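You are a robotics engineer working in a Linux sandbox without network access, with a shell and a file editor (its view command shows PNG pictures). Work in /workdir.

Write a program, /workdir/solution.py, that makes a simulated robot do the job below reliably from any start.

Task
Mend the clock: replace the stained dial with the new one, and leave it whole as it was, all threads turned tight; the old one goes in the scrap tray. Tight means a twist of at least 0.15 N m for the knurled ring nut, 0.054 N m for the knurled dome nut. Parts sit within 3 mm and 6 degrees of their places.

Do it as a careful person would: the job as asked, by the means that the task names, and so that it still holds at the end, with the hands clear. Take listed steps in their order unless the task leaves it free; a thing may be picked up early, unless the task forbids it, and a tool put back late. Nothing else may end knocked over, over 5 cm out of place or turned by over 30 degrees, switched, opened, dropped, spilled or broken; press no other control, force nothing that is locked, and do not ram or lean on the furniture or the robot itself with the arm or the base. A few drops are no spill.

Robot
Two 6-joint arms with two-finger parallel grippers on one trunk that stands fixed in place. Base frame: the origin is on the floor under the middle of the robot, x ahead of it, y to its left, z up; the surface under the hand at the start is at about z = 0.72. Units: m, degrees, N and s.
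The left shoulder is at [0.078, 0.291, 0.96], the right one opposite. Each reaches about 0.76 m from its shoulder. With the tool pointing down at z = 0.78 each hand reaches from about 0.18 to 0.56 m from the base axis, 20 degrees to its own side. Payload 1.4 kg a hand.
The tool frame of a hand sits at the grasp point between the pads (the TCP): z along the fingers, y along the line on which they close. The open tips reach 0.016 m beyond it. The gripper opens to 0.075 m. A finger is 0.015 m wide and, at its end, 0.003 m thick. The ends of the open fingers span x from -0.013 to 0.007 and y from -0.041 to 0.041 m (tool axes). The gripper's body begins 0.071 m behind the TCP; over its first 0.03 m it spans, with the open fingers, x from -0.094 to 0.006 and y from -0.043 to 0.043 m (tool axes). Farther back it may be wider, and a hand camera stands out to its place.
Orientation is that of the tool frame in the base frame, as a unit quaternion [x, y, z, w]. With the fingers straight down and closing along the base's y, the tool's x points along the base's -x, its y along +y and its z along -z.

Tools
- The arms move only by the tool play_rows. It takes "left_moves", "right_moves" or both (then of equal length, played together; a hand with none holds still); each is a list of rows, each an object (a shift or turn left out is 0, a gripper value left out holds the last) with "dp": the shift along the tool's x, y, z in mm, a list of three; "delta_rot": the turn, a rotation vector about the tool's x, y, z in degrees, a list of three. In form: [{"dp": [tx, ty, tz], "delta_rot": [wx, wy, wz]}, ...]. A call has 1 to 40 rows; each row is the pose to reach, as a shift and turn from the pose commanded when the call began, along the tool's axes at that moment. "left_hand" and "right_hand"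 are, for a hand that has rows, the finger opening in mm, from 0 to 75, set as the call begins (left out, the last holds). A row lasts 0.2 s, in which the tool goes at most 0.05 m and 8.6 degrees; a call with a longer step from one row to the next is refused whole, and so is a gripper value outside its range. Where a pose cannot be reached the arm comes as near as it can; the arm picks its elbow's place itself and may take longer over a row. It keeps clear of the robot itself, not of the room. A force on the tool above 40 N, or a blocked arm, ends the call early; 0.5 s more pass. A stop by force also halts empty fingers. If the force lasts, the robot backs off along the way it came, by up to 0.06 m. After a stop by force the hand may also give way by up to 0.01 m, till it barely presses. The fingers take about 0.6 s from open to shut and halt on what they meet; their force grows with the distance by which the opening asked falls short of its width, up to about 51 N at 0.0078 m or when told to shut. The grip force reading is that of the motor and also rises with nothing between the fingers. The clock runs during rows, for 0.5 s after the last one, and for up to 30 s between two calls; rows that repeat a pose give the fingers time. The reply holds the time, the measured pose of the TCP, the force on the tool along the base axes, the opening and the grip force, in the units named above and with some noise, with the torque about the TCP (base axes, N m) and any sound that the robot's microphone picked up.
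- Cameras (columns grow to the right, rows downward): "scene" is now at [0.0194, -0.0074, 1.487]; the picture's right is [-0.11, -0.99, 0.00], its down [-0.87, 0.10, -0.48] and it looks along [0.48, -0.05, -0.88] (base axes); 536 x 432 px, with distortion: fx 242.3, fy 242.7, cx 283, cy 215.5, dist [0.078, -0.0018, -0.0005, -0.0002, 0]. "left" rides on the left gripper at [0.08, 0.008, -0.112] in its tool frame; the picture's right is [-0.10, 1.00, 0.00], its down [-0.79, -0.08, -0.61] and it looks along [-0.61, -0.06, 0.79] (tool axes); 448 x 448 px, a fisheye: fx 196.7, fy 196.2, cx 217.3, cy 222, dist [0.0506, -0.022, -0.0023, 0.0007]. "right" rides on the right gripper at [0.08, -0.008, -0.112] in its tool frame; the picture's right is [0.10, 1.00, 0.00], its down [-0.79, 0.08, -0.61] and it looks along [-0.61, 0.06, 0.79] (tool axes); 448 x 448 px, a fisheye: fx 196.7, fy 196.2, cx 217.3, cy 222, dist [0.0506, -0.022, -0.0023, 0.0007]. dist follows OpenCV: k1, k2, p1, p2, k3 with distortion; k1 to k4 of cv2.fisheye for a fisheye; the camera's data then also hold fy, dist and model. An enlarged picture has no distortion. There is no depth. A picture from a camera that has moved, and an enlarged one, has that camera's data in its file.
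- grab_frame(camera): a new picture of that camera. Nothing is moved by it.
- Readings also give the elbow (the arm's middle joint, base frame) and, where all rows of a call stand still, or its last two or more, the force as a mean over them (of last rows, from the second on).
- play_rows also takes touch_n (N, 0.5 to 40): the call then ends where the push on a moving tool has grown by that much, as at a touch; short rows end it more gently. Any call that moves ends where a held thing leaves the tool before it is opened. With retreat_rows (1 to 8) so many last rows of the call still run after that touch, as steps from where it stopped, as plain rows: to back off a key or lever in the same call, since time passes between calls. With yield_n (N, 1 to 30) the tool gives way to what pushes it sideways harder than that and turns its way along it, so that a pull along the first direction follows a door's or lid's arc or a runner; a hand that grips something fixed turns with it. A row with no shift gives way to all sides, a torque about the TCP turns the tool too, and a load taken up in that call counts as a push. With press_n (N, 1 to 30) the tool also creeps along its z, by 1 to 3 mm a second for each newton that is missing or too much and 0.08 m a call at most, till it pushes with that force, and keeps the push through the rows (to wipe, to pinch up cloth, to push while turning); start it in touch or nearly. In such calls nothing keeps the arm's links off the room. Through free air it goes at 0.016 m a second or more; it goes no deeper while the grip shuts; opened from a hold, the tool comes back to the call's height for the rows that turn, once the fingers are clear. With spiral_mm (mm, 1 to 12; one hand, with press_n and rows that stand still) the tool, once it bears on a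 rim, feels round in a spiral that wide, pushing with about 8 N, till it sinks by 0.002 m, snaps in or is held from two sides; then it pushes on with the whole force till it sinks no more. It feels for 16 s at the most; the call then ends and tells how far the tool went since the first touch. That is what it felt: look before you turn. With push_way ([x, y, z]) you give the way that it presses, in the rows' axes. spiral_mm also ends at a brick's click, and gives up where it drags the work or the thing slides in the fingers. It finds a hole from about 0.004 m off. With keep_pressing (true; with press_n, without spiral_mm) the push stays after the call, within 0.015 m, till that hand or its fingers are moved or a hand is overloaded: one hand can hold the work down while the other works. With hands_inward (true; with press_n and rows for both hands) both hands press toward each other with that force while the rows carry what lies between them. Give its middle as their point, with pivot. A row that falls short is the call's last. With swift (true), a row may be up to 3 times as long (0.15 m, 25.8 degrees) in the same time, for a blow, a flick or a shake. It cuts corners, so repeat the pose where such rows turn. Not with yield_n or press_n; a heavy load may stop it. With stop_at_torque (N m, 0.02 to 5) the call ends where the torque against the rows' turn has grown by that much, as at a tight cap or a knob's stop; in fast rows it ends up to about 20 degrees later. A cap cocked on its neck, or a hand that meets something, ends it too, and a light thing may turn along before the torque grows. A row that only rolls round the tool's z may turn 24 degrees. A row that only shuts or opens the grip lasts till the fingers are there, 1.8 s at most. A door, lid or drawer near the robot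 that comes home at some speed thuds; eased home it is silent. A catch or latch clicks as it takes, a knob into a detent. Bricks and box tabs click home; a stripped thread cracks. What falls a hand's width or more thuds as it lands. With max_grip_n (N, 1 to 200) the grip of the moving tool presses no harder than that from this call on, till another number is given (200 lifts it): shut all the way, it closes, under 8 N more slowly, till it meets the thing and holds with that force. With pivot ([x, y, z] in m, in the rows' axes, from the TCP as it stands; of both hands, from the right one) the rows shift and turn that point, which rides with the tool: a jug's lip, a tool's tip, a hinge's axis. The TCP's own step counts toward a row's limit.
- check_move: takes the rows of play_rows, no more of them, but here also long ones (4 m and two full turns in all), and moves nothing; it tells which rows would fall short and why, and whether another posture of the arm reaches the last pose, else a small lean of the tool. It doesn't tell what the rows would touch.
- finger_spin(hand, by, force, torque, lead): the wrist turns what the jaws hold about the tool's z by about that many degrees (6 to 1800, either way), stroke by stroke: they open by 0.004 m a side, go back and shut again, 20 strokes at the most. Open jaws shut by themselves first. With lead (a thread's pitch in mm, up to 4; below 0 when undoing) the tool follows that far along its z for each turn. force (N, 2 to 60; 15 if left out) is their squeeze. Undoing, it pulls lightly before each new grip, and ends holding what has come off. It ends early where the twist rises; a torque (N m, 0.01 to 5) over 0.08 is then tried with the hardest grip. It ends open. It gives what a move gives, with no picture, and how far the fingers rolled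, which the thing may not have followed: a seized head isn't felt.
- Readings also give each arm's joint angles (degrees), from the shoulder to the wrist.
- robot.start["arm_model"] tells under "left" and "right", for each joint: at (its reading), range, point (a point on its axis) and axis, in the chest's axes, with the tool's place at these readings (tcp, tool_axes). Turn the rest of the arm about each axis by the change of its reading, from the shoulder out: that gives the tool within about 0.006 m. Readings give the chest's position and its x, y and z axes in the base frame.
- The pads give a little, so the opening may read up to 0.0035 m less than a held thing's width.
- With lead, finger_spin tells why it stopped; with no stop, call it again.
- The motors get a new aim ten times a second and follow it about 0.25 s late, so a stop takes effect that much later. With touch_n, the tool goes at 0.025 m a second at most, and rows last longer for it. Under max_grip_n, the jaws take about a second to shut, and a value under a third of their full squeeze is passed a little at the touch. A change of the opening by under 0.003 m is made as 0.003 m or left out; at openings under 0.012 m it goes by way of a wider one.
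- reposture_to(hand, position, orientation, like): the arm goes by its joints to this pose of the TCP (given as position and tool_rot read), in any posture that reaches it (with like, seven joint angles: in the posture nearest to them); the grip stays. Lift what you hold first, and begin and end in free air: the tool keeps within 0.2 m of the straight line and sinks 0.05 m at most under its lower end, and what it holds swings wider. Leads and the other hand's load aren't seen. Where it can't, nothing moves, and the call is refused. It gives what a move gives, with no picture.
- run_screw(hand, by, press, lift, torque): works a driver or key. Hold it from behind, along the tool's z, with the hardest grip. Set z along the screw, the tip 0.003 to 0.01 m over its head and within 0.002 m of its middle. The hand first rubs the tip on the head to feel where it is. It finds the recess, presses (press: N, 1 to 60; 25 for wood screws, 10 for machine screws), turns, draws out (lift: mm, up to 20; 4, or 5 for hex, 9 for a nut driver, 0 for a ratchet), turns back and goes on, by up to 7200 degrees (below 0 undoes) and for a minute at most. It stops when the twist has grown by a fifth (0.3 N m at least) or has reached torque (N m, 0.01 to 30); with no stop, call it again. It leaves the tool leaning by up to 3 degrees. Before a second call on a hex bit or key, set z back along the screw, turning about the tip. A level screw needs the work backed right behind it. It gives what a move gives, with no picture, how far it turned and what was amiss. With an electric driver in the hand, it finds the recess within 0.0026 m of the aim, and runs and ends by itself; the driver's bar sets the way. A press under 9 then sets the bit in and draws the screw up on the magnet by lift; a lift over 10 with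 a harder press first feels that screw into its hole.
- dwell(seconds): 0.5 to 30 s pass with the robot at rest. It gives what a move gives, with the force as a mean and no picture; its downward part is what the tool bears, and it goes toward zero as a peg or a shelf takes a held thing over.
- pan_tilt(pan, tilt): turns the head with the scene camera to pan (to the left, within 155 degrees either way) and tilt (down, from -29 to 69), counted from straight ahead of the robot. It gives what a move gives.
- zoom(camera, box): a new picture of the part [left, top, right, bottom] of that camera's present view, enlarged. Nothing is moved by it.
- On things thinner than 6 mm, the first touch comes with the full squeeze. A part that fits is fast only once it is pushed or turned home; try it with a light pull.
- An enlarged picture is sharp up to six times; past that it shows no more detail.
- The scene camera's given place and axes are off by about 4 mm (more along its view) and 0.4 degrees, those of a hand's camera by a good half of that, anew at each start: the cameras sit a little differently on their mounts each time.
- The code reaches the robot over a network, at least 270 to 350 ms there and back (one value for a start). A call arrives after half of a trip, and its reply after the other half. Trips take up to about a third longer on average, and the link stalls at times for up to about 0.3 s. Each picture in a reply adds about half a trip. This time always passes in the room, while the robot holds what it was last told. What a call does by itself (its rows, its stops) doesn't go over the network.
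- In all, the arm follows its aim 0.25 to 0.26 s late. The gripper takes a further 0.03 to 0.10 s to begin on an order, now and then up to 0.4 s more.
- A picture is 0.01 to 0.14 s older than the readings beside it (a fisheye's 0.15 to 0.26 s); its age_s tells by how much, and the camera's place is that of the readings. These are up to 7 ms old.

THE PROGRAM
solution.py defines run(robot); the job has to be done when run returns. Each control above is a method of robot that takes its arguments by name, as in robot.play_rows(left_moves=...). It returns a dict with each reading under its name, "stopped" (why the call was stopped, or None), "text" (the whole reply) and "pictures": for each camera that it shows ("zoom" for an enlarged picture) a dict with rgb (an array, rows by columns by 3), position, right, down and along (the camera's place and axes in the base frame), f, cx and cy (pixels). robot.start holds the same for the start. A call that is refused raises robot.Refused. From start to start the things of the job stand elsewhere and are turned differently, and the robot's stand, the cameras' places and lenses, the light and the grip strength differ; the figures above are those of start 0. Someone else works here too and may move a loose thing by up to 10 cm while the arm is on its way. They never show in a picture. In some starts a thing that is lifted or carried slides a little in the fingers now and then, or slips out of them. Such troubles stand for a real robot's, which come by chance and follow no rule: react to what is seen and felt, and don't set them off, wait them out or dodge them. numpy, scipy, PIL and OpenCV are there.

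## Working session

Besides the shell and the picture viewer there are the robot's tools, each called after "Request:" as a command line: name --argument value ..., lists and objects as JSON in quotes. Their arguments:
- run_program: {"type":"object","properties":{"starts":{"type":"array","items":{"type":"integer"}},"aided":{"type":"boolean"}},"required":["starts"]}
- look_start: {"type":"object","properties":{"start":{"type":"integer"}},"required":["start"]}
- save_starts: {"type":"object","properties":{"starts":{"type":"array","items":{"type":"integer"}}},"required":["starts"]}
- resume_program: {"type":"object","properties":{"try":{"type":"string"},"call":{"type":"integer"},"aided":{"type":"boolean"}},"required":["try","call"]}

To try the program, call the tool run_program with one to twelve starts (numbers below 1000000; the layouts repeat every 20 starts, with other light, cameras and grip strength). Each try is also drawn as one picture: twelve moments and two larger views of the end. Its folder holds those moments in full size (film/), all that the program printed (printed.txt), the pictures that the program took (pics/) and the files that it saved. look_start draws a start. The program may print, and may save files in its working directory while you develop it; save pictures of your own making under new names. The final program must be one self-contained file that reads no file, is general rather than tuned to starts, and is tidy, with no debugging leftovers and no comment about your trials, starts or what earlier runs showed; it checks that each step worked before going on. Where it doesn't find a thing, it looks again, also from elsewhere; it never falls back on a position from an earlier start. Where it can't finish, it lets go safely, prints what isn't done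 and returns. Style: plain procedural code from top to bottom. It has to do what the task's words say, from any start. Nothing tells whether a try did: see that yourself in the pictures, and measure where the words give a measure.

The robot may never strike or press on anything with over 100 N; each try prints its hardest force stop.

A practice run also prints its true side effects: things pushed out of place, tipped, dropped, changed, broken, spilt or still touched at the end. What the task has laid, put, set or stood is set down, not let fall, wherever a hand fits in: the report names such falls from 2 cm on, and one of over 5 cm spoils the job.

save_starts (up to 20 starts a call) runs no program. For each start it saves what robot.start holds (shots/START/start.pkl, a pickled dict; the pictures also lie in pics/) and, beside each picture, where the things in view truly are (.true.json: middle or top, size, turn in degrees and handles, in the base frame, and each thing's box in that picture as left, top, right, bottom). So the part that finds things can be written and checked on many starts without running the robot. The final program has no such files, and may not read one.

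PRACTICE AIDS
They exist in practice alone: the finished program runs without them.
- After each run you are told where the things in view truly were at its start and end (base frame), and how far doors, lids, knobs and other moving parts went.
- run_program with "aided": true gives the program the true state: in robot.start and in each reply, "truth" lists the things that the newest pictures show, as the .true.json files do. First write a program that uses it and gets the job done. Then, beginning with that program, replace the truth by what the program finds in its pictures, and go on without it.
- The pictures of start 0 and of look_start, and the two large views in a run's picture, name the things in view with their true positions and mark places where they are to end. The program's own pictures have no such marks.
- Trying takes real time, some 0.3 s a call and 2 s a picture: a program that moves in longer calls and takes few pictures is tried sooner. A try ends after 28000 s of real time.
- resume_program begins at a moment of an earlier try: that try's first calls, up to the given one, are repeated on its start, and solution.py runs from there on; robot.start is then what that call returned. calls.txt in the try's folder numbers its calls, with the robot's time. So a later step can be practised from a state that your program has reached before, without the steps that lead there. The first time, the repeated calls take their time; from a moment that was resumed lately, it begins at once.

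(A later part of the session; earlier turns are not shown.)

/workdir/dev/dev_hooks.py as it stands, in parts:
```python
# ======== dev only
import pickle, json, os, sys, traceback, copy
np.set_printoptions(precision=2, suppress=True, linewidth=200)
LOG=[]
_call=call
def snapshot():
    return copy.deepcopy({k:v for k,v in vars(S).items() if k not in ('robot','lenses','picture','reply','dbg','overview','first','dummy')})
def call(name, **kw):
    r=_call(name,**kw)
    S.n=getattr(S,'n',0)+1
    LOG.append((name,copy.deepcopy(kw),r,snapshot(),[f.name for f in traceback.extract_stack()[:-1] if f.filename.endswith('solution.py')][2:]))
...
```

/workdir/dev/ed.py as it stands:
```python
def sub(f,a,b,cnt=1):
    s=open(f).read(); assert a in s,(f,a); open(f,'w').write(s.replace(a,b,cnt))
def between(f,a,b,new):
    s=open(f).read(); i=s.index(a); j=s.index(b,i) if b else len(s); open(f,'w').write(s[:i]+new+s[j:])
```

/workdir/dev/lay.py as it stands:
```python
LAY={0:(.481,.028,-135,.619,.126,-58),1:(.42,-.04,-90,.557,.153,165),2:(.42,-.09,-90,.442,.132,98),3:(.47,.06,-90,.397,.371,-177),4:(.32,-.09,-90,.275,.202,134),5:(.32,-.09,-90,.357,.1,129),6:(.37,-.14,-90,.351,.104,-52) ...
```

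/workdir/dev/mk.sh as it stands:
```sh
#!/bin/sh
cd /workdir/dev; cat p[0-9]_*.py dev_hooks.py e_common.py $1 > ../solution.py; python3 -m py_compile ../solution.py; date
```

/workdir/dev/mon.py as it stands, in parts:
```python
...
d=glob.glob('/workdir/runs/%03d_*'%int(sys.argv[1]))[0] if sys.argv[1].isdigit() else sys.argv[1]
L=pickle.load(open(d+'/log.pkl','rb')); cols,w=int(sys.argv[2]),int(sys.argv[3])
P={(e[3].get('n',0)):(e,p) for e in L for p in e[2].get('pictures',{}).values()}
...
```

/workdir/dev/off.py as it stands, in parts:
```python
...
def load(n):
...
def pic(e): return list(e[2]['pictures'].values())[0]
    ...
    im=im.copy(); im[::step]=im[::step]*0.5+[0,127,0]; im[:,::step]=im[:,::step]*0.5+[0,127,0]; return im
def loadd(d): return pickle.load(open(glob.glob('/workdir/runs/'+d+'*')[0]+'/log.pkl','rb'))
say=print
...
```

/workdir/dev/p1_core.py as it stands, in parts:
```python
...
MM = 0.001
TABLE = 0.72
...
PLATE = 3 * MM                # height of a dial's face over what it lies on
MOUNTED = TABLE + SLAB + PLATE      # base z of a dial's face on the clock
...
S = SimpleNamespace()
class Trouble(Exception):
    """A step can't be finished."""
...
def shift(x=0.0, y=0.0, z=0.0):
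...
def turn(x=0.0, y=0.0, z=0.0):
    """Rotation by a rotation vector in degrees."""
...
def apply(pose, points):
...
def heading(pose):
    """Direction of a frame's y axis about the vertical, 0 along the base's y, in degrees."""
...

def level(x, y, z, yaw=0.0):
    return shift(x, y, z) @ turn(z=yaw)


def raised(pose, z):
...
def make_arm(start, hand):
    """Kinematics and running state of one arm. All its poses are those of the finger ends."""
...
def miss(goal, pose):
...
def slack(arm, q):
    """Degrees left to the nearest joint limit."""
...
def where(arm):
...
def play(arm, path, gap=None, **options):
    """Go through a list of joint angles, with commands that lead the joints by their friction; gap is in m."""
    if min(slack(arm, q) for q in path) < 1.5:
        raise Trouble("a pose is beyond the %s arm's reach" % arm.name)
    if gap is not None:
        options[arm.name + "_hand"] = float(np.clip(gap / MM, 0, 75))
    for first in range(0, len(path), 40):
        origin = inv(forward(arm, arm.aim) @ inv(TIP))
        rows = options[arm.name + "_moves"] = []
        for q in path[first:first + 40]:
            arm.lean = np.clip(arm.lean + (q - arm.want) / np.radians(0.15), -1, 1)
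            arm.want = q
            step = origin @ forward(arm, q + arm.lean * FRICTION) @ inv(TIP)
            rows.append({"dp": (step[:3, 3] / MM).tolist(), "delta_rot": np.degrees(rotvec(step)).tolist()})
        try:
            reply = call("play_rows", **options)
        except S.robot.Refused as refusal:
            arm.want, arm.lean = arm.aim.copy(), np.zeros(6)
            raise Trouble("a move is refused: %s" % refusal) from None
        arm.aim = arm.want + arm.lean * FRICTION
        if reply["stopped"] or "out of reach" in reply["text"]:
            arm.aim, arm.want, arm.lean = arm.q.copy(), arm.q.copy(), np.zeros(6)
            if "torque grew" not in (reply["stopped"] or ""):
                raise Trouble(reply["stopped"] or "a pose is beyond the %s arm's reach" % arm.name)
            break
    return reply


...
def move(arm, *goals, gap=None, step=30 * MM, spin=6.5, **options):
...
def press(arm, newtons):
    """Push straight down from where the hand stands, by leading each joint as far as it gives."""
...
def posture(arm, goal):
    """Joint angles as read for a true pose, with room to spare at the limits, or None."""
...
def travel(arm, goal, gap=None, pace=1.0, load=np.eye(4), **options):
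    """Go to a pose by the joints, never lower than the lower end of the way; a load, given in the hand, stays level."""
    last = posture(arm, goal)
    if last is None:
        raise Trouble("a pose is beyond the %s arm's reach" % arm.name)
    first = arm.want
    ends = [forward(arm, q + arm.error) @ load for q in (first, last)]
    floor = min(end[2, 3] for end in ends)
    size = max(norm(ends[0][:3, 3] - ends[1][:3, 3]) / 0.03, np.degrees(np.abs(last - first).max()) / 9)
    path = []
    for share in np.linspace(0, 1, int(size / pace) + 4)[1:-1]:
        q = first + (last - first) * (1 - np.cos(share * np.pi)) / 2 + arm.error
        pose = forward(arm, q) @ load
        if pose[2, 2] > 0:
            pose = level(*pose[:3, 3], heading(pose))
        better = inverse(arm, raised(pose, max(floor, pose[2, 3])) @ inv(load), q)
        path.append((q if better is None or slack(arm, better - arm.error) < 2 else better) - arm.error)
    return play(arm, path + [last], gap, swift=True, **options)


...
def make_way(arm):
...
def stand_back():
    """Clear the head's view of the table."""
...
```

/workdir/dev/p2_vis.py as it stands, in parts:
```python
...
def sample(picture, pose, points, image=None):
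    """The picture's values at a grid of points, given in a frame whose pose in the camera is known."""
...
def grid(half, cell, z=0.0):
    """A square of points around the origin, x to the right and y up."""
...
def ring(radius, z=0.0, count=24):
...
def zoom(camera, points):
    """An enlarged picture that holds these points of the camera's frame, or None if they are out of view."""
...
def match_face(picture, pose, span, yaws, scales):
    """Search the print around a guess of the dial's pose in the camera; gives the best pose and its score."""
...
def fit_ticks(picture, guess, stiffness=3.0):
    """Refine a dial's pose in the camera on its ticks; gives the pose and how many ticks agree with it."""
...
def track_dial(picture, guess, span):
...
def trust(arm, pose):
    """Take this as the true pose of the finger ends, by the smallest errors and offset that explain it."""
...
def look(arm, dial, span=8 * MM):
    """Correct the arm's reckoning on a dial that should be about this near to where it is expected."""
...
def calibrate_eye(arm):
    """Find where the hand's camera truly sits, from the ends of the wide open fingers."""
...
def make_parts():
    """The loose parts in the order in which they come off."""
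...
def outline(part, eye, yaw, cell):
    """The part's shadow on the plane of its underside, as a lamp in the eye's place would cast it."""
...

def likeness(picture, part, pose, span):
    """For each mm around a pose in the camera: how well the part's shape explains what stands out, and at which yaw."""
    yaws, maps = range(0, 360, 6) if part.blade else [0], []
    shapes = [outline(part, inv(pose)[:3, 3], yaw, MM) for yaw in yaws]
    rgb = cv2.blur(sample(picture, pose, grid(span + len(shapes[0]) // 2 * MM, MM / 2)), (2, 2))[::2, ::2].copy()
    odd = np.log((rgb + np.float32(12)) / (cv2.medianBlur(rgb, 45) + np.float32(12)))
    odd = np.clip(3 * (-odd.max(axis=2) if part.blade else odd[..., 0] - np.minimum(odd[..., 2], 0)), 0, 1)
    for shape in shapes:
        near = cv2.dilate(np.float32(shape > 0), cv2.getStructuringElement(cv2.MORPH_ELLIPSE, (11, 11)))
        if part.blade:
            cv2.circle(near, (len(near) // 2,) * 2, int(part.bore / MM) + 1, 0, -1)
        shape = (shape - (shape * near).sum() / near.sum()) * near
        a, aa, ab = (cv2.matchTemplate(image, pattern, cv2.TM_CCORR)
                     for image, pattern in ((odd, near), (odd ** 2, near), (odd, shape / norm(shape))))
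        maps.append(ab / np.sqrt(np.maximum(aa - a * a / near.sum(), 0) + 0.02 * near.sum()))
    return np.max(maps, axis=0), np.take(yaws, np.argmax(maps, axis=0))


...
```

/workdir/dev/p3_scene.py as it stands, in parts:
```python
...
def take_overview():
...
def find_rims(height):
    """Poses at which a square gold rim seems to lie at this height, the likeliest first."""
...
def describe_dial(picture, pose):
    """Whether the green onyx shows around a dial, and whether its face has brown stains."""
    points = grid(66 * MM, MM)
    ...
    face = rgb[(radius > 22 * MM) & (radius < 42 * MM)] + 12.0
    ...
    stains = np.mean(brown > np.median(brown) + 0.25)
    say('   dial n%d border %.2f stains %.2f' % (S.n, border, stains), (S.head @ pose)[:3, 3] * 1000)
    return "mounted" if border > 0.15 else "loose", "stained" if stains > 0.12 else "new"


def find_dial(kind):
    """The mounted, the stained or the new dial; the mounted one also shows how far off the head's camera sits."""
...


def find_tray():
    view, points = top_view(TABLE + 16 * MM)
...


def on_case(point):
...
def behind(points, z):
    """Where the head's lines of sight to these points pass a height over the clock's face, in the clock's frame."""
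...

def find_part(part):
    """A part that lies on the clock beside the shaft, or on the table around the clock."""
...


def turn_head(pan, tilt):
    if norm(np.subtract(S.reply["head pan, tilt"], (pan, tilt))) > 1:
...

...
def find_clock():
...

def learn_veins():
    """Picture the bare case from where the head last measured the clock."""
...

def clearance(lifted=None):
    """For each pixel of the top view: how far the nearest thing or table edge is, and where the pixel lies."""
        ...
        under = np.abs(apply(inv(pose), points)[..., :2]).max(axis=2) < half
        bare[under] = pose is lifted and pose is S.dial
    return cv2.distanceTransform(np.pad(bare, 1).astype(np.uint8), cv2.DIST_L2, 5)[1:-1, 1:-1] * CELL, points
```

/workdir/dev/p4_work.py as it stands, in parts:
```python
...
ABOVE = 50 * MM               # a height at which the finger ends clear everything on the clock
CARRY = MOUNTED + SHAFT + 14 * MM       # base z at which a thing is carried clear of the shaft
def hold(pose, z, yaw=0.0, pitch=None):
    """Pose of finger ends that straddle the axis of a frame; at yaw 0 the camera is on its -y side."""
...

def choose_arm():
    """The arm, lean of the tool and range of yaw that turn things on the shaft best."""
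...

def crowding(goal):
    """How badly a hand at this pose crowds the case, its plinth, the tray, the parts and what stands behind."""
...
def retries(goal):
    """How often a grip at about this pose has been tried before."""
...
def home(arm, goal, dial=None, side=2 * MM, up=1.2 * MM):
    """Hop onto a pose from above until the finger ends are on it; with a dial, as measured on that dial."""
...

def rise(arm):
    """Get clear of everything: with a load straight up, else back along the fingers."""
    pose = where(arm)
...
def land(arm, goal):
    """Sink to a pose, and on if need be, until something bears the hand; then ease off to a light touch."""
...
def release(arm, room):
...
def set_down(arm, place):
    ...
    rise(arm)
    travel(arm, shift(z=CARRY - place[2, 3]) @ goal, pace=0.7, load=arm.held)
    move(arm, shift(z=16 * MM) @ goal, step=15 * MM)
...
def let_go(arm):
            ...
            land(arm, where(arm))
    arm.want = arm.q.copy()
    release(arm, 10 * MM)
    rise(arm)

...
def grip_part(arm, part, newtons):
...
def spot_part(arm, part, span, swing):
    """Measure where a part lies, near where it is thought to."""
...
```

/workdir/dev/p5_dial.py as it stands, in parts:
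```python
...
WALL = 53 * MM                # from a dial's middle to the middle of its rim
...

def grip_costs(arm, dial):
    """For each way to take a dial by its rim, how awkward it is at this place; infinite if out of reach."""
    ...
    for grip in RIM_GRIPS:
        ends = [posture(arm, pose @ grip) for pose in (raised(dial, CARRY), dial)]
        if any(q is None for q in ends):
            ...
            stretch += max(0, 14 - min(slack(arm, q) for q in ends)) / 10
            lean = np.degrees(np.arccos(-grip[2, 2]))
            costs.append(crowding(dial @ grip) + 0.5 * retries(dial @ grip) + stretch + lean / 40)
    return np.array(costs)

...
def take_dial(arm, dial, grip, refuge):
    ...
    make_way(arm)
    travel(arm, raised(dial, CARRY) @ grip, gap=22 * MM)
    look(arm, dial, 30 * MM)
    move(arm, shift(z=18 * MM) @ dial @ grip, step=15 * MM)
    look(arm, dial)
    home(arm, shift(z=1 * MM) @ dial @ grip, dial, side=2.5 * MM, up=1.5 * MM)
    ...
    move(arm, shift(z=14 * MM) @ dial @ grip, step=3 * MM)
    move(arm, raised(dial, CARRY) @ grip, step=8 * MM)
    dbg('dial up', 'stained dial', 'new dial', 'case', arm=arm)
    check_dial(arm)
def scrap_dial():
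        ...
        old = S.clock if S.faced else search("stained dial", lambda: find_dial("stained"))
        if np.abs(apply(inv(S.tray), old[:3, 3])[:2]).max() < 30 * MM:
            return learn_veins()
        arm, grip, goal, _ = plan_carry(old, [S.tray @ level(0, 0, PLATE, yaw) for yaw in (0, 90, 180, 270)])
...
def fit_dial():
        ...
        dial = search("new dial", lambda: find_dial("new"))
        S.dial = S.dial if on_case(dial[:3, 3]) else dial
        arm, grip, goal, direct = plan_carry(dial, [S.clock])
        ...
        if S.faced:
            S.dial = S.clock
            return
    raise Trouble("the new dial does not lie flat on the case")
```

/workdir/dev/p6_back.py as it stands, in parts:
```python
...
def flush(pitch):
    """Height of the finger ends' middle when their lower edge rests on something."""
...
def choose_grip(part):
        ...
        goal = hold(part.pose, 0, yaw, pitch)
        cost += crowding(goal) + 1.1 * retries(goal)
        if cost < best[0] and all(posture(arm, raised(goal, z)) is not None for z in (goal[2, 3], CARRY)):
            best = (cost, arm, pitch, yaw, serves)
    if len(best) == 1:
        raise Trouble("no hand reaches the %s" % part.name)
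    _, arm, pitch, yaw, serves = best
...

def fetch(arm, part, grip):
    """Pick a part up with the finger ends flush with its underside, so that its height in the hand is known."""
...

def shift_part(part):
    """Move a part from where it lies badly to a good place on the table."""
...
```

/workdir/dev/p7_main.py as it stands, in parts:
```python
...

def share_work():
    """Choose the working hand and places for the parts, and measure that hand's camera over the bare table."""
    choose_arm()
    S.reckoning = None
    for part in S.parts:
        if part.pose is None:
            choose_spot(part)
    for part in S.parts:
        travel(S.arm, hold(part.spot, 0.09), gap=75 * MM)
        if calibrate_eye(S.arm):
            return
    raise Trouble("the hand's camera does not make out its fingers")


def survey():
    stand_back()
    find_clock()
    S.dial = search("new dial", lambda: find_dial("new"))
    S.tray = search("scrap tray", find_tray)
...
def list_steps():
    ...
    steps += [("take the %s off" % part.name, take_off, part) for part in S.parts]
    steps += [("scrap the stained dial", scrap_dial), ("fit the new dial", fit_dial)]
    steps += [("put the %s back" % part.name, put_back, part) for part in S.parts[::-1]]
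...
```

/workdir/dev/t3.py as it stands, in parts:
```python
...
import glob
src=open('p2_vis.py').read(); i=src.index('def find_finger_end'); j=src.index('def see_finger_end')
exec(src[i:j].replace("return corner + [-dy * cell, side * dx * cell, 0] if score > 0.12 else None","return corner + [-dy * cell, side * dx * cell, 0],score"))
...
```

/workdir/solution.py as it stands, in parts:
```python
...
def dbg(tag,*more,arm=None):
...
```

```bash
cd /workdir/dev; cat > edit.py <<'EOF'
from ed import *
sub('p4_work.py','''    arm.want = arm.q.copy()
    release(arm, 10 * MM)
''','''    else:
        press(arm, 0)
    release(arm, 10 * MM)
''')
sub('p1_core.py','''        raise Trouble("a pose is beyond the %s arm's reach" % arm.name)
    first = arm.want
''','''        raise Trouble("a pose is beyond the %s arm's reach" % arm.name)
    rise(arm)
    first = arm.want
''')
sub('p1_core.py','"""Go to a pose by the joints, never lower than the lower end of the way; a load, given in the hand, stays level."""','"""Rise, then go to a pose by the joints without dipping on the way; a load, given in the hand, stays level."""')
sub('p4_work.py','''    rise(arm)
    travel(arm, shift(z=CARRY - place''','''    travel(arm, shift(z=CARRY - place''')
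between('p4_work.py','def choose_arm(','def crowding(','''def reaches(arm, yaw, pitch):
    """Whether a hand gets over the shaft at this yaw with room to spare."""
    out = (S.clock[:3, 3] - arm.points[0]) * (1, 1, 0)
    return posture(arm, shift(*out * 8 * MM / norm(out)) @ hold(S.clock, ABOVE + 10 * MM, yaw, pitch)) is not None


def choose_arm(arms):
    """The arm, lean of the tool and range of yaw that turn things on the shaft best."""
    for pitch, arm in product(range(0, 20, 2), sorted(arms, key=lambda arm: norm(arm.points[0] - S.clock[:3, 3]))):
        span = [0, 0]
        for end, step in ((0, -6), (1, 6)):
            while abs(span[end]) < 220 and reaches(arm, span[end] + step, pitch):
                span[end] += step
        if span[1] - span[0] > 180 and span[0] < -12 and span[1] > 12:
            S.arm, S.pitch, S.span = arm, pitch, (span[0] + 6, span[1] - 6)
            return
    raise Trouble("neither hand reaches the clock")


''')
between('p7_main.py','def share_work(','def survey(','''def share_work():
    """Choose the working hand, measure its camera and its reckoning, and choose places for the parts."""
    choose_arm(S.arms.values())
    arm = S.arm
    for y in (-0.15, -0.13, -0.17, -0.11):
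        with suppress(Trouble):
            travel(arm, hold(S.clock @ shift(y=y), ABOVE + 10 * MM), gap=75 * MM)
            if calibrate_eye(arm):
                break
    else:
        raise Trouble("the hand's camera does not make out its fingers")


''') if False else None
EOF
python3 edit.py; cat t_hold.py | head -30; cat lay.py | head -20; for s in 28 33 36; do grep -B3 -A1 MISHAP ../runs/036_start$s/dbg.txt | cut -c1-140; done; cd ..; python3 dev/jumps.py 036 | cut -c1-160 | grep -v start17 | head; python3 dev/low.py 036 | cut -c1-200
```

```text
import sys,time; sys.path.insert(0,'/workdir/dev')
from off import *
from lay import LAY
for k in (0,1,2,3,4,6,14,16,17,18,19):
    st=pickle.load(open(f'/workdir/shots/{k}/start.pkl','rb'))
    S.arms={h:make_arm(st,h) for h in ('left','right')}; S.parts=make_parts()
    cx,cy,cyaw,dx,dy,dyaw=LAY[k]
    S.clock=level(cx,cy,.753,cyaw); choose_arm()
    o=[a for a in S.arms.values() if a is not S.arm][0]
    out=[]
    for az in (-30,0,30):
      for yaw in (0,180):
        a=az+(0 if o.name=='left' else 180); y=yaw+(0 if o.name=='left' else 180)
        g=hold(S.clock@turn(z=a)@shift(-0.031)@turn(y=-45),0,y,0)
        q=posture(o,g); out.append('-' if q is None else '%d/%d:%d,%d'%(az,yaw,slack(o,q),np.degrees(q[2])))
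    print(k,o.name,out)
LAY={0:(.481,.028,-135,.619,.126,-58),1:(.42,-.04,-90,.557,.153,165),2:(.42,-.09,-90,.442,.132,98),3:(.47,.06,-90,.397,.371,-177),4:(.32,-.09,-90,.275,.202,134),5:(.32,-.09,-90,.357,.1,129),6:(.37,-.14,-90,.351,.104,-52),7:(.42,-.04,-90,.445,.212,-76),8:(.42,-.04,-90,.533,.198,11),9:(.42,-.04,-90,.434,.178,-106),10:(.481,.028,-135,.602,.169,18),11:(.42,-.04,-90,.441,.205,166),12:(.42,-.04,-90,.578,.222,133),13:(.42,-.04,-90,.459,.29,125),14:(.47,-.14,-90,.615,.016,-5),15:(.42,-.04,-90,.518,.187,176),16:(.37,-.09,-90,.425,.152,112),17:(.47,.06,-90,.553,.216,87),18:(.47,-.04,-90,.375,.163,-31),19:(.32,-.14,-90,.38,.078,-151)}
grip hour hand 0.00 right 0 0 True
   see hour hand n394 0.56 [-0.7   3.09] 0.0 like 0
   see hour hand n397 0.06 [12.88  7.7 ] 4.0 like 0
MISHAP 397 the hour hand is not where it was
   dial n403 border 0.29 stains 0.02 [420.03 -38.31 752.76]
grip dome nut 0.00 right 0 0 True
   see dome nut n567 0.66 [-2.04  1.67] -0.0 like 0
   see dome nut n570 0.00 [4.69 4.5 ] 0.0 like 0
MISHAP 570 the dome nut is not where it was
   dial n576 border 0.30 stains 0.03 [424.35 -46.3  753.54]
   dial n301 border -0.02 stains 0.04 [318.34 146.23 726.02]
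carry 2.886579864025407e-15 right [0.05 0.   0.  ] [ 0.  0. -1.]
   look n303 [ 1.13 -1.74  2.39] [-0.53  0.24 -0.07]
MISHAP 306 the dial is out of sight
   dial n312 border -0.02 stains 0.04 [286.86  89.86 725.6 ]
036_start28 396 (395) hour hand [ 0.285 -0.018  0.724] [0.299 0.062 0.724] yaw 1.0 4.0 tilt 0 ['put_back', 'fetch', 'move']
036_start33 569 (568) knurled dome nut [ 0.286 -0.091  0.726] [ 0.288 -0.19   0.726] yaw -148.0 -150.0 tilt 0 ['put_back', 'fetch', 'move']
start17 !134 !202 !268 !332 !397 !462 !528
start21 dial:2@2 ring:2@0 hour:1@2,2@1 minu:9@9,8@1,2@-1 dome:2@0
start24 dial:2@0 ring:2@-1 hour:2@1 minu:2@5,2@-0 dome:2@-0
start26 dial:7@8,2@1 ring:8@-1,2@-2 hour:9@4,2@1 minu:3@3,2@-0 dome:2@-1
start27 dial:1@7,6@1 ring:3@1 hour:3@2,2@1 minu:4@1,2@1 dome:2@-0
start28 dial:2@2 ring:2@-0 !397 hour:1@11,4@3,2@1 minu:2@2,2@1 dome:2@-0
start29 dial:2@0 ring:2@0 hour:4@5,2@2 minu:5@4,2@1 dome:2@1
start31 dial:7@6,2@0 ring:2@0 hour:2@2 minu:6@6,2@1 dome:2@0
start32 dial:8@1 ring:2@-0 hour:2@2 minu:5@4,2@2,2@2 dome:2@0
start33 dial:1@18,9@8,10@3 ring:2@0 hour:6@4,2@2 minu:5@1,2@-0 !570 dome:2@0
start34 dial:2@8,2@1 ring:2@-0 hour:7@4,2@2 minu:2@4,2@1 dome:2@-0
start36 !306 dial:1@5,2@-1 ring:2@-0 hour:4@3,2@2 minu:1@1,2@1 dome:2@-0
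```

```bash
cd /workdir/dev; cat > edit.py <<'EOF'
from ed import *
sub('p7_main.py','''    choose_arm()
    S.reckoning = None
''','''    choose_arm(S.arms.values())
    travel(S.arm, hold(S.clock, ABOVE + 10 * MM))
    look(S.arm, S.clock, 30 * MM)
    choose_arm([S.arm])
    S.reckoning = None
''')
EOF
python3 edit.py; cat > t_hold.py <<'EOF'
from off import *
from lay import LAY
for k in (0,1,2,3,4,6,14,16,18,19):
    st=pickle.load(open(f'/workdir/shots/{k}/start.pkl','rb'))
    S.arms={h:make_arm(st,h) for h in ('left','right')}; S.parts=make_parts()
    cx,cy,cyaw,dx,dy,dyaw=LAY[k]; out=[]
    for ex in (-0.012,0,0.012):
        S.clock=level(cx+ex,cy,.753,cyaw); choose_arm(S.arms.values())
        o=[a for a in S.arms.values() if a is not S.arm][0]; side=0 if o.name=='left' else 180
        g=hold(S.clock@turn(z=side)@shift(-0.031)@turn(y=-45),0,side,0)
        qs=[posture(o,shift(z=z)@g) for z in (0,0.07)]
        out.append((S.arm.name[0],S.pitch,S.span,int(np.degrees(posture(S.arm,hold(S.clock,0.03))[2])),[None if q is None else '%d/%d'%(slack(o,q),np.degrees(q[2])) for q in qs]))
    print(k,(cx,cy),*out)
EOF
python3 t_hold.py | tr -d "'"
```

```text
0 (0.481, 0.028) (l, 6, (-96, 120), 46, [39/121, 39/120]) (l, 8, (-96, 120), 45, [39/118, 39/117]) (l, 10, (-78, 102), 44, [40/115, 40/114])
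1 (0.42, -0.04) (r, 0, (-72, 144), 68, [48/97, 48/96]) (r, 0, (-72, 144), 63, [47/93, 47/92]) (r, 0, (-72, 144), 58, [47/89, 47/88])
2 (0.42, -0.09) (r, 0, (-78, 138), 79, [50/91, 50/89]) (r, 0, (-78, 138), 75, [50/87, 50/85]) (r, 0, (-78, 138), 70, [49/83, 49/81])
3 (0.47, 0.06) (l, 0, (-138, 78), 50, [47/77, 47/76]) (l, 2, (-138, 78), 48, [47/72, 47/70]) (l, 4, (-138, 78), 46, [47/67, 47/65])
4 (0.32, -0.09) (r, 0, (-72, 150), 108, [54/118, 54/117]) (r, 0, (-72, 150), 105, [53/115, 53/114]) (r, 0, (-72, 150), 102, [53/112, 53/111])
6 (0.37, -0.14) (r, 0, (-84, 138), 103, [54/97, 54/96]) (r, 0, (-84, 138), 99, [54/94, 54/93]) (r, 0, (-84, 138), 96, [53/91, 53/89])
14 (0.47, -0.14) (r, 0, (-90, 132), 68, [50/63, 51/61]) (r, 0, (-90, 132), 63, [47/57, 50/54]) (r, 0, (-90, 132), 56, [44/49, 45/47])
16 (0.37, -0.09) (r, 0, (-78, 144), 95, [52/106, 52/104]) (r, 0, (-78, 144), 92, [51/102, 51/101]) (r, 0, (-78, 144), 88, [51/99, 51/98])
18 (0.47, -0.04) (r, 2, (-78, 144), 48, [47/80, 47/78]) (r, 4, (-72, 138), 46, [46/75, 46/73]) (r, 6, (-72, 138), 44, [46/69, 46/68])
19 (0.32, -0.14) (r, 0, (-78, 144), 116, [57/110, 57/109]) (r, 0, (-78, 144), 113, [56/107, 56/106]) (r, 0, (-78, 144), 110, [55/104, 55/103])
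```

```bash
cd /workdir/dev; cat > edit.py <<'EOF'
from ed import *
sub('p4_work.py','''    for pitch, arm in product(range(0, 20, 2), sorted(arms, key=lambda arm: norm(arm.points[0] - S.clock[:3, 3]))):
''','''    arms = sorted(arms, key=lambda arm: norm(arm.points[0] - S.clock[:3, 3]))
    for least, pitch, arm in product((180, 110), range(0, 16, 2), arms):
''')
sub('p4_work.py','if span[1] - span[0] > 180 and','if span[1] - span[0] > least and')
# --- tilted dials
between('p3_scene.py','def find_dial(','def find_tray(','''def read_dial(picture, guess):
    """Pose in the camera of a dial that lies about there, any way round and maybe tilted; None if there is none."""
    yaws = [quarter + off for quarter in (0, 90, 180, 270) for off in (-8, -4, 0, 4, 8)]
    best, most = None, 14
    for tilt in sorted(product(range(-40, 41, 10), repeat=2), key=norm)[:49]:
        pose, score = match_face(picture, guess @ turn(*tilt), 20 * MM, yaws, (0.98, 1.02))
        pose, ticks = fit_ticks(picture, pose) if score > 0.3 else (pose, 0)
        if ticks > most:
            best, most = pose, ticks
        if most > 35:
            break
    say('   ticks', most, tilt)
    return best


def find_dial(kind):
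    """The mounted, the stained or the new dial; the mounted one also shows how far off the head's camera sits."""
    for guess in find_rims(TABLE + 26 * MM):
        pose = inv(S.head) @ guess @ shift(z=-8 * MM)
        picture = zoom("scene", apply(pose, ring(85 * MM)))
        pose = None if picture is None else read_dial(picture, pose)
        kinds = () if pose is None else describe_dial(picture, pose)
        if kind in kinds:
            z = MOUNTED if "mounted" in kinds else TABLE + PLATE
            if kind == "mounted":
                S.nearer += (z - (S.head @ pose)[2, 3]) / S.head[2, 2]
                take_overview()
            elif tilt_of(S.head @ pose) > 3:
                return S.head @ pose
            ray = S.head[:3, :3] @ pose[:3, 3]
            return level(*(S.head[:3, 3] + ray * (z - S.head[2, 3]) / ray[2]), heading(S.head @ pose))
    return None


''')
sub('p3_scene.py',"(S.head @ pose)[:3, 3] * 1000)","(S.head @ pose)[:3, 3] * 1000, 'tilt %.1f' % tilt_of(S.head @ pose))")
sub('p1_core.py','''def level(''','''def tilt_of(pose):
    """Angle between a frame's z axis and the vertical, in degrees."""
    return np.degrees(np.arcsin(min(norm(pose[:2, 2]), 1)))


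def level(''')
sub('p5_dial.py','''def grip_costs(''','''def lifted(dial):
    return raised(dial, CARRY + max(dial[2, 3] - MOUNTED, 0))


def grip_costs(''')
sub('p5_dial.py','for pose in (raised(dial, CARRY), dial)]','for pose in (lifted(dial), dial)]')
sub('p5_dial.py','''            lean = np.degrees(np.arccos(-grip[2, 2]))
            costs.append(crowding(dial @ grip) + 0.5 * retries(dial @ grip) + stretch + lean / 40)
''','''            costs.append(crowding(dial @ grip) + 0.5 * retries(dial @ grip) + stretch + tilt_of(grip) / 40)
''')
sub('p5_dial.py','travel(arm, raised(dial, CARRY) @ grip, gap=22 * MM)','travel(arm, lifted(dial) @ grip, gap=22 * MM)')
sub('p5_dial.py','''    move(arm, shift(z=18 * MM) @ dial @ grip, step=15 * MM)
''','''    move(arm, dial @ shift(z=18 * MM) @ grip, step=15 * MM)
''')
sub('p5_dial.py','''    move(arm, raised(dial, CARRY) @ grip, step=8 * MM)
''','''    move(arm, lifted(dial) @ grip, level(*lifted(dial)[:3, 3], heading(dial)) @ grip, step=8 * MM)
''')
sub('p5_dial.py','''[:2]).max() < 30 * MM:
            return learn_veins()''','''[:2]).max() < 32 * MM and not tilt_of(old):
            return learn_veins()''')
sub('p3_scene.py','def clearance(lifted=None):','def clearance(taken=None):')
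sub('p3_scene.py','bare[under] = pose is lifted and pose is S.dial','bare[under] = pose is taken and pose is S.dial')
sub('p5_dial.py','S.dial = S.dial if on_case(dial[:3, 3]) else dial','S.dial = S.dial if on_case(dial[:3, 3]) or tilt_of(dial) else dial')
sub('p5_dial.py','''            S.dial = S.clock
            return
''','''            S.dial = S.clock
            return
''')
# --- parts on the clock
between('p2_vis.py','def likeness(','    odd = np.clip(','''def likeness(part, span, picture, pose, before=()):
    """For each mm around a pose in the camera: how well the part's shape explains what stands out, and at which yaw.

    What stands out is judged against the plain ground, or against an earlier picture and pose if these are given.
    """
    yaws, maps = range(0, 360, 6) if part.blade else [0], []
    shapes = [outline(part, inv(pose)[:3, 3], yaw, MM) for yaw in yaws]
    points = grid(span + len(shapes[0]) // 2 * MM, MM / 2)
    rgb = cv2.blur(sample(picture, pose, points), (2, 2))[::2, ::2].copy()
    ground = cv2.blur(sample(*before, points), (2, 2))[::2, ::2] if before else cv2.medianBlur(rgb, 45)
    odd = np.log((rgb + np.float32(12)) / (ground + np.float32(12)))
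    odd -= np.median(odd, axis=(0, 1))
''')
between('p3_scene.py','def find_part(','def turn_head(','''def picture_clock():
    """An enlarged picture of the clock with a dial on it, and the pose of that dial in the camera."""
    pose = inv(S.head) @ S.clock
    picture = zoom("scene", apply(pose, ring(0.11)))
    if picture is None:
        raise Trouble("the clock is out of sight")
    return picture, track_dial(picture, pose, 8 * MM)[0]


def find_part(part):
    """A part that lies on the clock beside the shaft, or on the table around the clock."""
    tiles = [(S.clock, 66 * MM, 0.62, *picture_clock(), S.portrait)]
    for x, y in product((-0.2, 0, 0.2), (-0.145, 0.055)):
        tile = raised(S.clock @ shift(x, y), TABLE)
        picture = zoom("scene", apply(inv(S.head) @ tile, ring(125 * MM + part.blade)))
        tiles += [] if picture is None else [(tile, 105 * MM, 0.76, picture, inv(S.head) @ tile)]
    best = (0, None)
    for tile, span, least, *sight in tiles:
        scores, yaws = likeness(part, span, *sight)
        points = apply(tile, grid(span, MM))
        for z in (0, 12 * MM, 25 * MM):
            scores[norm(behind(points, z), axis=2) < 11 * MM] = 0
        if tile is not S.clock:
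            scores[np.abs(behind(points, 0)).max(axis=2) < 62 * MM] = 0
        at = np.unravel_index(scores.argmax(), scores.shape)
        say('   tile', part.name, 'n%d %.2f' % (S.n, scores[at]), points[at].round(3) * 1000)
        if scores[at] > max(best[0], least):
            best = (scores[at], level(*points[at], heading(tile) + yaws[at]))
    return best[1]


''')
sub('p3_scene.py','''def learn_veins(''','''def learn_clock():
    """Picture the clock, so that a part that falls on it later will stand out."""
    stand_back()
    find_clock()
    S.portrait = picture_clock()


def learn_veins(''')
sub('p7_main.py','''def survey():
    stand_back()
    find_clock()
''','''def survey():
    learn_clock()
''')
sub('p7_main.py','("fit the new dial", fit_dial)]','("fit the new dial", fit_dial), ("look it over", learn_clock)]')
sub('p6_back.py','''        cost += crowding(goal) + 1.1 * retries(goal)
''','''        cost += crowding(goal) + 1.1 * retries(goal)
        if on_case(goal[:3, 3]):
            ends = [(x * 7 * MM, y * (part.width / 2 + 7 * MM), 0) for x in (1, -1) for y in (1, -1)]
            cost += max(np.abs(apply(inv(S.clock) @ goal, ends)).max() - WALL + 4 * MM, 0) / (3 * MM)
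''')
between('p6_back.py','def fetch(','def shift_part(','''def straddle_on_table(arm, part, grip):
    """Stand the open fingers on the table on both sides of a part; tells how far ahead of their middle it lies."""
    travel(arm, raised(part.pose, CARRY) @ grip, gap=75 * MM)
    spot_part(arm, part, 40 * MM, 15)
    move(arm, raised(part.pose, CARRY) @ grip, gap=part.width + 18 * MM)
    move(arm, shift(z=22 * MM) @ part.pose @ grip, step=15 * MM)
    spot_part(arm, part, 15 * MM, 9)
    goal = part.pose @ grip
    for attempt in range(5):
        if attempt:
            move(arm, shift(z=9 * MM) @ goal, step=3 * MM)
        land(arm, goal)
        if not attempt or where(arm)[2, 3] < goal[2, 3]:
            trust(arm, raised(where(arm), goal[2, 3]))
        spot_part(arm, part, 9 * MM, 6)
        error = miss(part.pose @ grip, where(arm))[:3] * (1, 1, 0)
        along, across, _ = error @ goal[:3, :3]
        dbg('landed', part.name, along / MM, across / MM, arm=arm)
        if abs(across) < 3 * MM and abs(along) < (1.6 + 0.4 * attempt) * MM:
            break
        goal = shift(*0.6 * error) @ goal
    return along


def straddle_on_clock(arm, part, grip):
    """Bring the open fingers down on both sides of a part that has fallen on the dial."""
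    goal = part.pose @ grip
    travel(arm, shift(z=ABOVE) @ goal, gap=part.width + 9 * MM)
    look(arm, S.clock, 30 * MM)
    for z in (ABOVE - 10 * MM, 16 * MM, 1.5 * MM):
        home(arm, shift(z=z) @ goal, S.clock, up=2 * MM)
    return 0.0


def fetch(arm, part, grip):
    """Pick a part up with the finger ends flush with its underside, so that its height in the hand is known."""
    S.tried.append(part.pose @ grip)
    make_way(arm)
    try:
        along = (straddle_on_clock if on_case(part.pose[:3, 3]) else straddle_on_table)(arm, part, grip)
    finally:
        pose, part.pose = part.pose, None
    grip_part(arm, part, 45)
    arm.held, arm.refuge = shift(along) @ inv(grip), part.spot
    move(arm, shift(z=20 * MM) @ pose @ grip, step=5 * MM)
    dbg('fetched', part.name, arm=arm)
    rise(arm)


''')
EOF
python3 edit.py; cat > x_drop.py <<'EOF'
# practice only: open the fingers somewhere along a carry
_play=play
INJ=SimpleNamespace(done=set(),left=None,rng=None,first=0)
def play(arm,path,gap=None,**o):
    if INJ.rng is None:
        INJ.rng=np.random.default_rng(int(abs(S.robot.start['left_position'][0]+7*S.robot.start['right_position'][1])*1e6+S.robot.start['pictures']['scene']['rgb'].sum())+SEED)
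        INJ.first=INJ.rng.choice(FIRST); print('inject from step',INJ.first)
    names=[f.name for f in traceback.extract_stack()]
    if arm.held is not None and S.number>=INJ.first and S.number not in INJ.done and names[-2]=='travel' and 'let_go' not in names and S.number in ONLY:
        INJ.done.add(S.number)
        k=INJ.rng.integers(2,len(path))
        _play(arm,path[:k],gap,**o); _play(arm,[arm.want]*3,arm.gap+12*MM); _play(arm,[arm.want]*5,0)
        t=[t for t in S.reply.get('truth',[]) if (S.what if S.number!=5 else 'stained dial') in t['name'] and 'centre' in t]
        at=(apply(inv(S.clock)@where(arm),arm.held[:3,3])/MM).round(0)
        print('DROP',S.number,S.n,at,[((apply(inv(S.clock),t['centre'])/MM).round(0),t['tilt']) for t in t])
        raise Trouble('dropped')
    return _play(arm,path,gap,**o)
EOF
(echo "SEED=1; FIRST=[1,2,3,4,5,5,6]; ONLY=range(20)"; cat full.py x_drop.py) > tmp.py; ./mk.sh tmp.py; python3 lint.py ../solution.py
cat > a1.py <<'EOF'
from off import *
import time
for d in sorted(glob.glob('/workdir/runs/035_*')):
    L=loadd(d[14:]+'/../'+d[14:]) if 0 else pickle.load(open(d+'/log.pkl','rb'))
    for i,e in enumerate([e for e in L if 'find_dial' in e[4] and e[0]=='zoom'][1:3]):
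        vars(S).update(e[3]); p=pic(e)
        S.overview=[pic(x) for x in L if x[0]=='grab_frame' and x[3]['n']<e[3]['n']][-1]
        g=inv(S.head)@find_rims(TABLE+26*MM)[i]@shift(z=-8*MM); t=time.time()
        P=read_dial(p,g); print(d[-7:],None if P is None else round(tilt_of(S.head@P),2),round(time.time()-t,2))
EOF
python3 a1.py | paste - - - - | cut -c1-150
```

```text
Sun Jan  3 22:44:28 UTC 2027
undefined {'CK'}
unused {'st', 'run', 'snap', 'truth'}
   ticks 57 (0, 0)	start13 0.28 0.44	   ticks 53 (0, 0)	start13 0.3 0.62
   ticks 53 (0, 0)	start17 0.86 0.5	   ticks 53 (0, 0)	start17 0.79 0.31
   ticks 57 (0, 0)	start20 0.26 0.53	   ticks 52 (0, 0)	start20 0.21 0.24
   ticks 55 (0, 0)	start23 0.32 0.25	   ticks 54 (0, 0)	start23 0.15 0.24
   ticks 56 (0, 0)	start30 0.52 0.21	   ticks 50 (0, 0)	start30 0.53 0.26
   ticks 55 (0, 0)	start34 0.51 0.26	   ticks 52 (0, 0)	start34 0.51 0.23
   ticks 57 (0, 0)	start35 0.06 0.22	   ticks 54 (0, 0)	start35 0.17 0.23
   ticks 57 (0, 0)	_start8 0.19 0.23	   ticks 52 (0, 0)	_start8 0.18 0.24
```

Request:
run_program --starts '[17,40,42,43,44,45,50,52,54,56,58,59]' --aided true

```text
start 17: the simulator could not run this start; take another

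start 40: the simulator could not run this start; take another

start 42: the simulator could not run this start; take another

start 43: the simulator could not run this start; take another

start 44: the simulator could not run this start; take another

start 45: the simulator could not run this start; take another

start 50: the program ran to its end; ended at 3119 s after 1412 calls; force stops 0; side effects: none; picture: runs/037_start50/film.png
truly, at the start (base frame, m): new dial middle [0.602, 0.169, 0.727], turned 18.0 degrees; knurled ring nut middle [0.481, 0.028, 0.757], turned -135.0 degrees; hour hand middle [0.489, 0.02, 0.765], turned -135.0 degrees; knurled dome nut middle [0.481, 0.028, 0.784], turned -135.0 degrees; stained dial middle [0.481, 0.028, 0.757], turned -135.0 degrees; scrap tray top [0.346, -0.205, 0.724], turned -135.0 degrees; scrap tray middle [0.346, -0.205, 0.734], turned -135.0 degrees; onyx clock case middle [0.477, 0.032, 0.752], turned -135.0 degrees; round gem middle [0.148, -0.304, 0.726], turned -135.0 degrees; leaflet middle [0.658, -0.258, 0.853], turned -146.0 degrees; square gem middle [0.148, -0.403, 0.726], turned -155.0 degrees
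truly, at the end (base frame, m): new dial middle [0.481, 0.029, 0.757], turned -134.0 degrees; knurled ring nut middle [0.481, 0.029, 0.757], turned 23.0 degrees; hour hand middle [0.489, 0.021, 0.765], turned -134.0 degrees; minute hand middle [0.495, 0.016, 0.774], turned -134.0 degrees; knurled dome nut middle [0.37, 0.112, 0.727], turned -135.0 degrees; stained dial middle [0.35, -0.205, 0.731], turned -135.0 degrees; scrap tray top [0.344, -0.209, 0.724], turned -135.0 degrees; onyx clock case middle [0.477, 0.033, 0.752], turned -135.0 degrees; square gem middle [0.148, -0.403, 0.726], turned -155.0 degrees; round gem middle [0.148, -0.304, 0.726], turned -135.0 degrees; scrap tray middle [0.344, -0.209, 0.734], turned -135.0 degrees; necklace setting block middle [-0.043, -0.495, 0.736], turned -135.0 degrees; leaflet middle [0.204, -0.742, 0.853], turned -135.0 degrees; leaflet middle [0.658, -0.258, 0.853], turned -146.0 degrees
inject from step 5
left 6 (-96, 114)
DROP 5 273 [20. 18. 44.] [(array([131.,  20., -11.]), 16)]
Mishap: dropped.
DROP 6 323 [-177.  -97.   44.] [(array([-165.,  -90.,  -26.]), 0)]
Mishap: dropped.
Mishap: the dial is out of sight.
DROP 8 394 [ 91. -32.  54.] [(array([102., -30., -29.]), 0)]
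Mishap: dropped.
Mishap: the ring nut is not between the fingers.
DROP 9 603 [-21. -36.  59.] [(array([-14., -19.,   4.]), 0)]
Mishap: dropped.
Mishap: the dial is out of sight.
Mishap: the hole does not find the shaft.
Mishap: the hole does not find the shaft.
DROP 10 885 [ 2. -1. 62.] [(array([43., 41., 10.]), 15)]
Mishap: dropped.
Mishap: a pose is beyond the left arm's reach.
Mishap: a pose is beyond the left arm's reach.
DROP 11 1010 [ 4. -4. 61.] [(array([ 52., -22.,   7.]), 90)]
Mishap: dropped.
Mishap: the left hand does not get to its place.
Mishap: the hole does not find the shaft.
Mishap: the dome nut does not catch its thread.
Mishap: the dome nut is not between the fingers.
Mishap: the dome nut is not between the fingers.
Mishap: the dome nut is not between the fingers.
STOP put the dome nut back too many mishaps

start 52: the simulator could not run this start; take another

start 54: the simulator could not run this start; take another

start 56: the simulator could not run this start; take another

start 58: the simulator could not run this start; take another

start 59: the simulator could not run this start; take another
```

```bash
cd /workdir; df -h . /tmp | cat; free -m; cat /sys/fs/cgroup/memory.max /sys/fs/cgroup/memory.events 2>/dev/null; ls -d runs/037_*; ls -la runs/037_start50 runs/037_start40 | head -50; du -sh runs
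```

```text
Filesystem      Size  Used Avail Use% Mounted on
/dev/vda        252G  6.9G   75G   9% /
/dev/vda        252G  6.9G   75G   9% /
               total        used        free      shared  buff/cache   available
Mem:            3984         371        2908          13         942        3613
Swap:              0           0           0
runs/037_start17
runs/037_start40
runs/037_start42
runs/037_start43
runs/037_start44
runs/037_start45
runs/037_start50
runs/037_start52
runs/037_start54
runs/037_start56
runs/037_start58
runs/037_start59
runs/037_start40:
total 9668
drwxr-xr-x   4 agent agent    4096 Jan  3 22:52 .
drwxr-xr-x 104 agent agent    4096 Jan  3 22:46 ..
drwxr-xr-x   2 agent agent   20480 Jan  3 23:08 .link
-rw-r--r--   1 agent agent 1909064 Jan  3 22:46 ck_0.pkl
-rw-r--r--   1 agent agent 2608121 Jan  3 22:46 ck_1.pkl
-rw-r--r--   1 agent agent 2607986 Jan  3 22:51 ck_2.pkl
-rw-r--r--   1 agent agent 2608152 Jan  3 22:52 ck_3.pkl
-rw-r--r--   1 agent agent   18157 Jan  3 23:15 dbg.txt
drwxr-xr-x   2 agent agent   20480 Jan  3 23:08 pics
-rw-r--r--   1 agent agent     266 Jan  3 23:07 printed.txt
-rw-r--r--   1 agent agent   80142 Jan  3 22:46 solution.py

runs/037_start50:
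total 1359824
drwxr-xr-x   4 agent agent       4096 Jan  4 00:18 .
drwxr-xr-x 104 agent agent       4096 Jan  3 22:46 ..
-rw-r--r--   1 agent agent      30405 Jan  1  1970 calls.txt
-rw-r--r--   1 agent agent    1909776 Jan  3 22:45 ck_0.pkl
-rw-r--r--   1 agent agent    2608408 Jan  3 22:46 ck_1.pkl
-rw-r--r--   1 agent agent    2682028 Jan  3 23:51 ck_10.pkl
-rw-r--r--   1 agent agent    2682357 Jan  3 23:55 ck_11.pkl
-rw-r--r--   1 agent agent    2608560 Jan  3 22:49 ck_2.pkl
-rw-r--r--   1 agent agent    2608874 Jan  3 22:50 ck_3.pkl
-rw-r--r--   1 agent agent    2608902 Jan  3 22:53 ck_4.pkl
-rw-r--r--   1 agent agent    2609067 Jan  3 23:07 ck_5.pkl
-rw-r--r--   1 agent agent    2680252 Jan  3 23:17 ck_6.pkl
-rw-r--r--   1 agent agent    2680940 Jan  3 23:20 ck_7.pkl
-rw-r--r--   1 agent agent    2680800 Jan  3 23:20 ck_8.pkl
-rw-r--r--   1 agent agent    2681252 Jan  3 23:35 ck_9.pkl
-rw-r--r--   1 agent agent      83876 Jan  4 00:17 dbg.txt
drwxr-xr-x   2 agent agent       4096 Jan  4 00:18 film
-rw-r--r--   1 agent agent    1253234 Jan  1  1970 film.png
-rw-r--r--   1 agent agent 1359884886 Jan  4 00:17 log.pkl
drwxr-xr-x   2 agent agent      36864 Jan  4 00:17 pics
-rw-r--r--   1 agent agent       1130 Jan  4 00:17 printed.txt
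-rw-r--r--   1 agent agent      80142 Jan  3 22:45 solution.py
5.5G	runs
```

```bash
cd /workdir/dev; dmesg 2>/dev/null | grep -i -c "out of memory"; pgrep -af solution | head -3; cat > edit.py <<'EOF'
from ed import *
sub('dev_hooks.py','LOG=[]\n','''class _Log:
    f=open('log.pkl','wb')
    def append(self,e):
        e[3].pop('portrait',None)
        if 'look_past_dial' not in e[4]: e[3].pop('veins',None)
        pickle.dump(e,self.f); self.f.flush()
LOG=_Log()
''')
sub('dev_hooks.py','''    finally:
        pickle.dump(LOG,open('log.pkl','wb'))
''','')
open('rd.py','w').write('''import pickle
def read(path):
    f=open(path,'rb'); L=[]
    while True:
        try: e=pickle.load(f)
        except Exception: return L
        if isinstance(e,list): return e
        L.append(e)
''')
sub('off.py',"def loadd(d): return pickle.load(open(glob.glob('/workdir/runs/'+d+'*')[0]+'/log.pkl','rb'))","from rd import read\ndef loadd(d): return read('/workdir/runs/'+d+'/log.pkl')")
sub('mon.py',"L=pickle.load(open(d+'/log.pkl','rb'));","from rd import read\nL=read(d+'/log.pkl');")
EOF
python3 edit.py; grep -n "log.pkl" jumps.py low.py tiles.py sees.py; sed -i "s/pickle.load(open(\(.*\)log.pkl','rb'))/__import__('rd').read(\1log.pkl')/" jumps.py; python3 - <<'EOF'
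import pickle
L=pickle.load(open('/workdir/runs/037_start50/log.pkl','rb'))
f=open('/workdir/runs/037_start50/log.pkl','wb')
for e in L:
    e[3].pop('portrait',None); e[3].pop('veins',None); pickle.dump(e,f)
EOF
cd ..; for d in runs/037_*; do [ $d != runs/037_start50 ] && (echo "== $d $(grep -c . $d/dbg.txt) $(grep checkpoint $d/dbg.txt | tail -1)"; grep -v "dropped\|inject" $d/printed.txt | sed 's/array//; s/  */ /g' | cut -c1-100); done
```

```text
0
jumps.py:3:    L=pickle.load(open(d+'/log.pkl','rb')); last={}; k=0
sees.py:4:    L=pickle.load(open(d+'/log.pkl','rb')); ctx={e[3].get('n'):e[4] for e in L}
== runs/037_start17 162 == checkpoint 6 call 261
left 4 (-138, 78)
DROP 5 251 [256. 75. 42.] [(([265., 75., -22.]), 0)]
DROP 6 277 [-2. -1. 47.] [(([14., 7., 4.]), 0)]
== runs/037_start40 266 == checkpoint 3 call 164
left 10 (-66, 90)
DROP 3 188 [-36. -66. 50.] [(([-27., -62., 14.]), 16)]
Mishap: the hour hand is not between the fingers.
Mishap: the hour hand is not between the fingers.
Mishap: the hour hand is not between the fingers.
== runs/037_start42 269 == checkpoint 3 call 107
right 0 (-78, 138)
DROP 2 91 [ 48. -65. 59.] [(([ 71., -137., -29.]), 0)]
DROP 3 158 [-18. -65. 49.] [(([-21., -54., 14.]), 17)]
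Mishap: the hour hand is not between the fingers.
Mishap: the hour hand is not between the fingers.
Mishap: the hour hand is not between the fingers.
Mishap: the hour hand is not between the fingers.
== runs/037_start43 190 == checkpoint 6 call 295
left 0 (-138, 78)
DROP 5 235 [13. 5. 40.] [(([19., 8., 28.]), 27)]
Mishap: a pose is beyond the right arm's reach.
DROP 6 314 [-25. -3. 42.] [(([-114., 12., -9.]), 17)]
== runs/037_start44 212 == checkpoint 2 call 82
right 0 (-72, 150)
DROP 1 66 [123. -32. 47.] [(([101., -28., -27.]), 180)]
DROP 2 95 [15. 7. 45.] [(([35., 34., 4.]), 0)]
Mishap: the right hand does not get to its place.
Mishap: stopped in row 4 (right hand): the force on the tool passed its limit at 40 N (the readings 
Mishap: a pose is beyond the left arm's reach.
Mishap: the right hand does not get to its place.
== runs/037_start45 176 == checkpoint 3 call 91
right 0 (-72, 150)
DROP 3 134 [25. -3. 51.] [(([25., 2., 4.]), 0)]
Mishap: the right hand does not get to its place.
Mishap: the right hand does not get to its place.
Mishap: the right hand does not get to its place.
== runs/037_start52 209 == checkpoint 3 call 111
right 0 (-78, 144)
DROP 2 95 [ 59. -59. 50.] [(([155., 12., -31.]), 171)]
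DROP 3 164 [-17. -99. 47.] [(([ -49., -308., -609.]), 0)]
Mishap: the hour hand is not between the fingers.
Mishap: the hour hand is not between the fingers.
== runs/037_start54 201 == checkpoint 4 call 325
right 0 (-84, 132)
DROP 1 72 [ 39. -98. 47.] [(([ 42., -111., -26.]), 90)]
DROP 2 104 [ 15. -11. 49.] [(([20., 7., 5.]), 90)]
Mishap: the right hand does not get to its place.
Mishap: the right hand does not get to its place.
DROP 3 309 [ -16. -103. 49.] [(([ -8., -182., -29.]), 0)]
== runs/037_start56 162 == checkpoint 3 call 121
right 0 (-72, 144)
DROP 2 85 [53. -2. 48.] [(([53., 15., 15.]), 0)]
DROP 3 162 [ 5. -14. 49.] [(([ 25., -39., 10.]), 90)]
Mishap: the hour hand is not between the fingers.
Mishap: the hour hand is not between the fingers.
== runs/037_start58 176 == checkpoint 6 call 298
right 2 (-78, 138)
DROP 5 288 [248. 79. 44.] [(([250., 66., -22.]), 0)]
== runs/037_start59 141 == checkpoint 5 call 223
right 0 (-84, 144)
DROP 5 240 [208. 84. 45.] [(([205., 84., 2.]), 0)]
```

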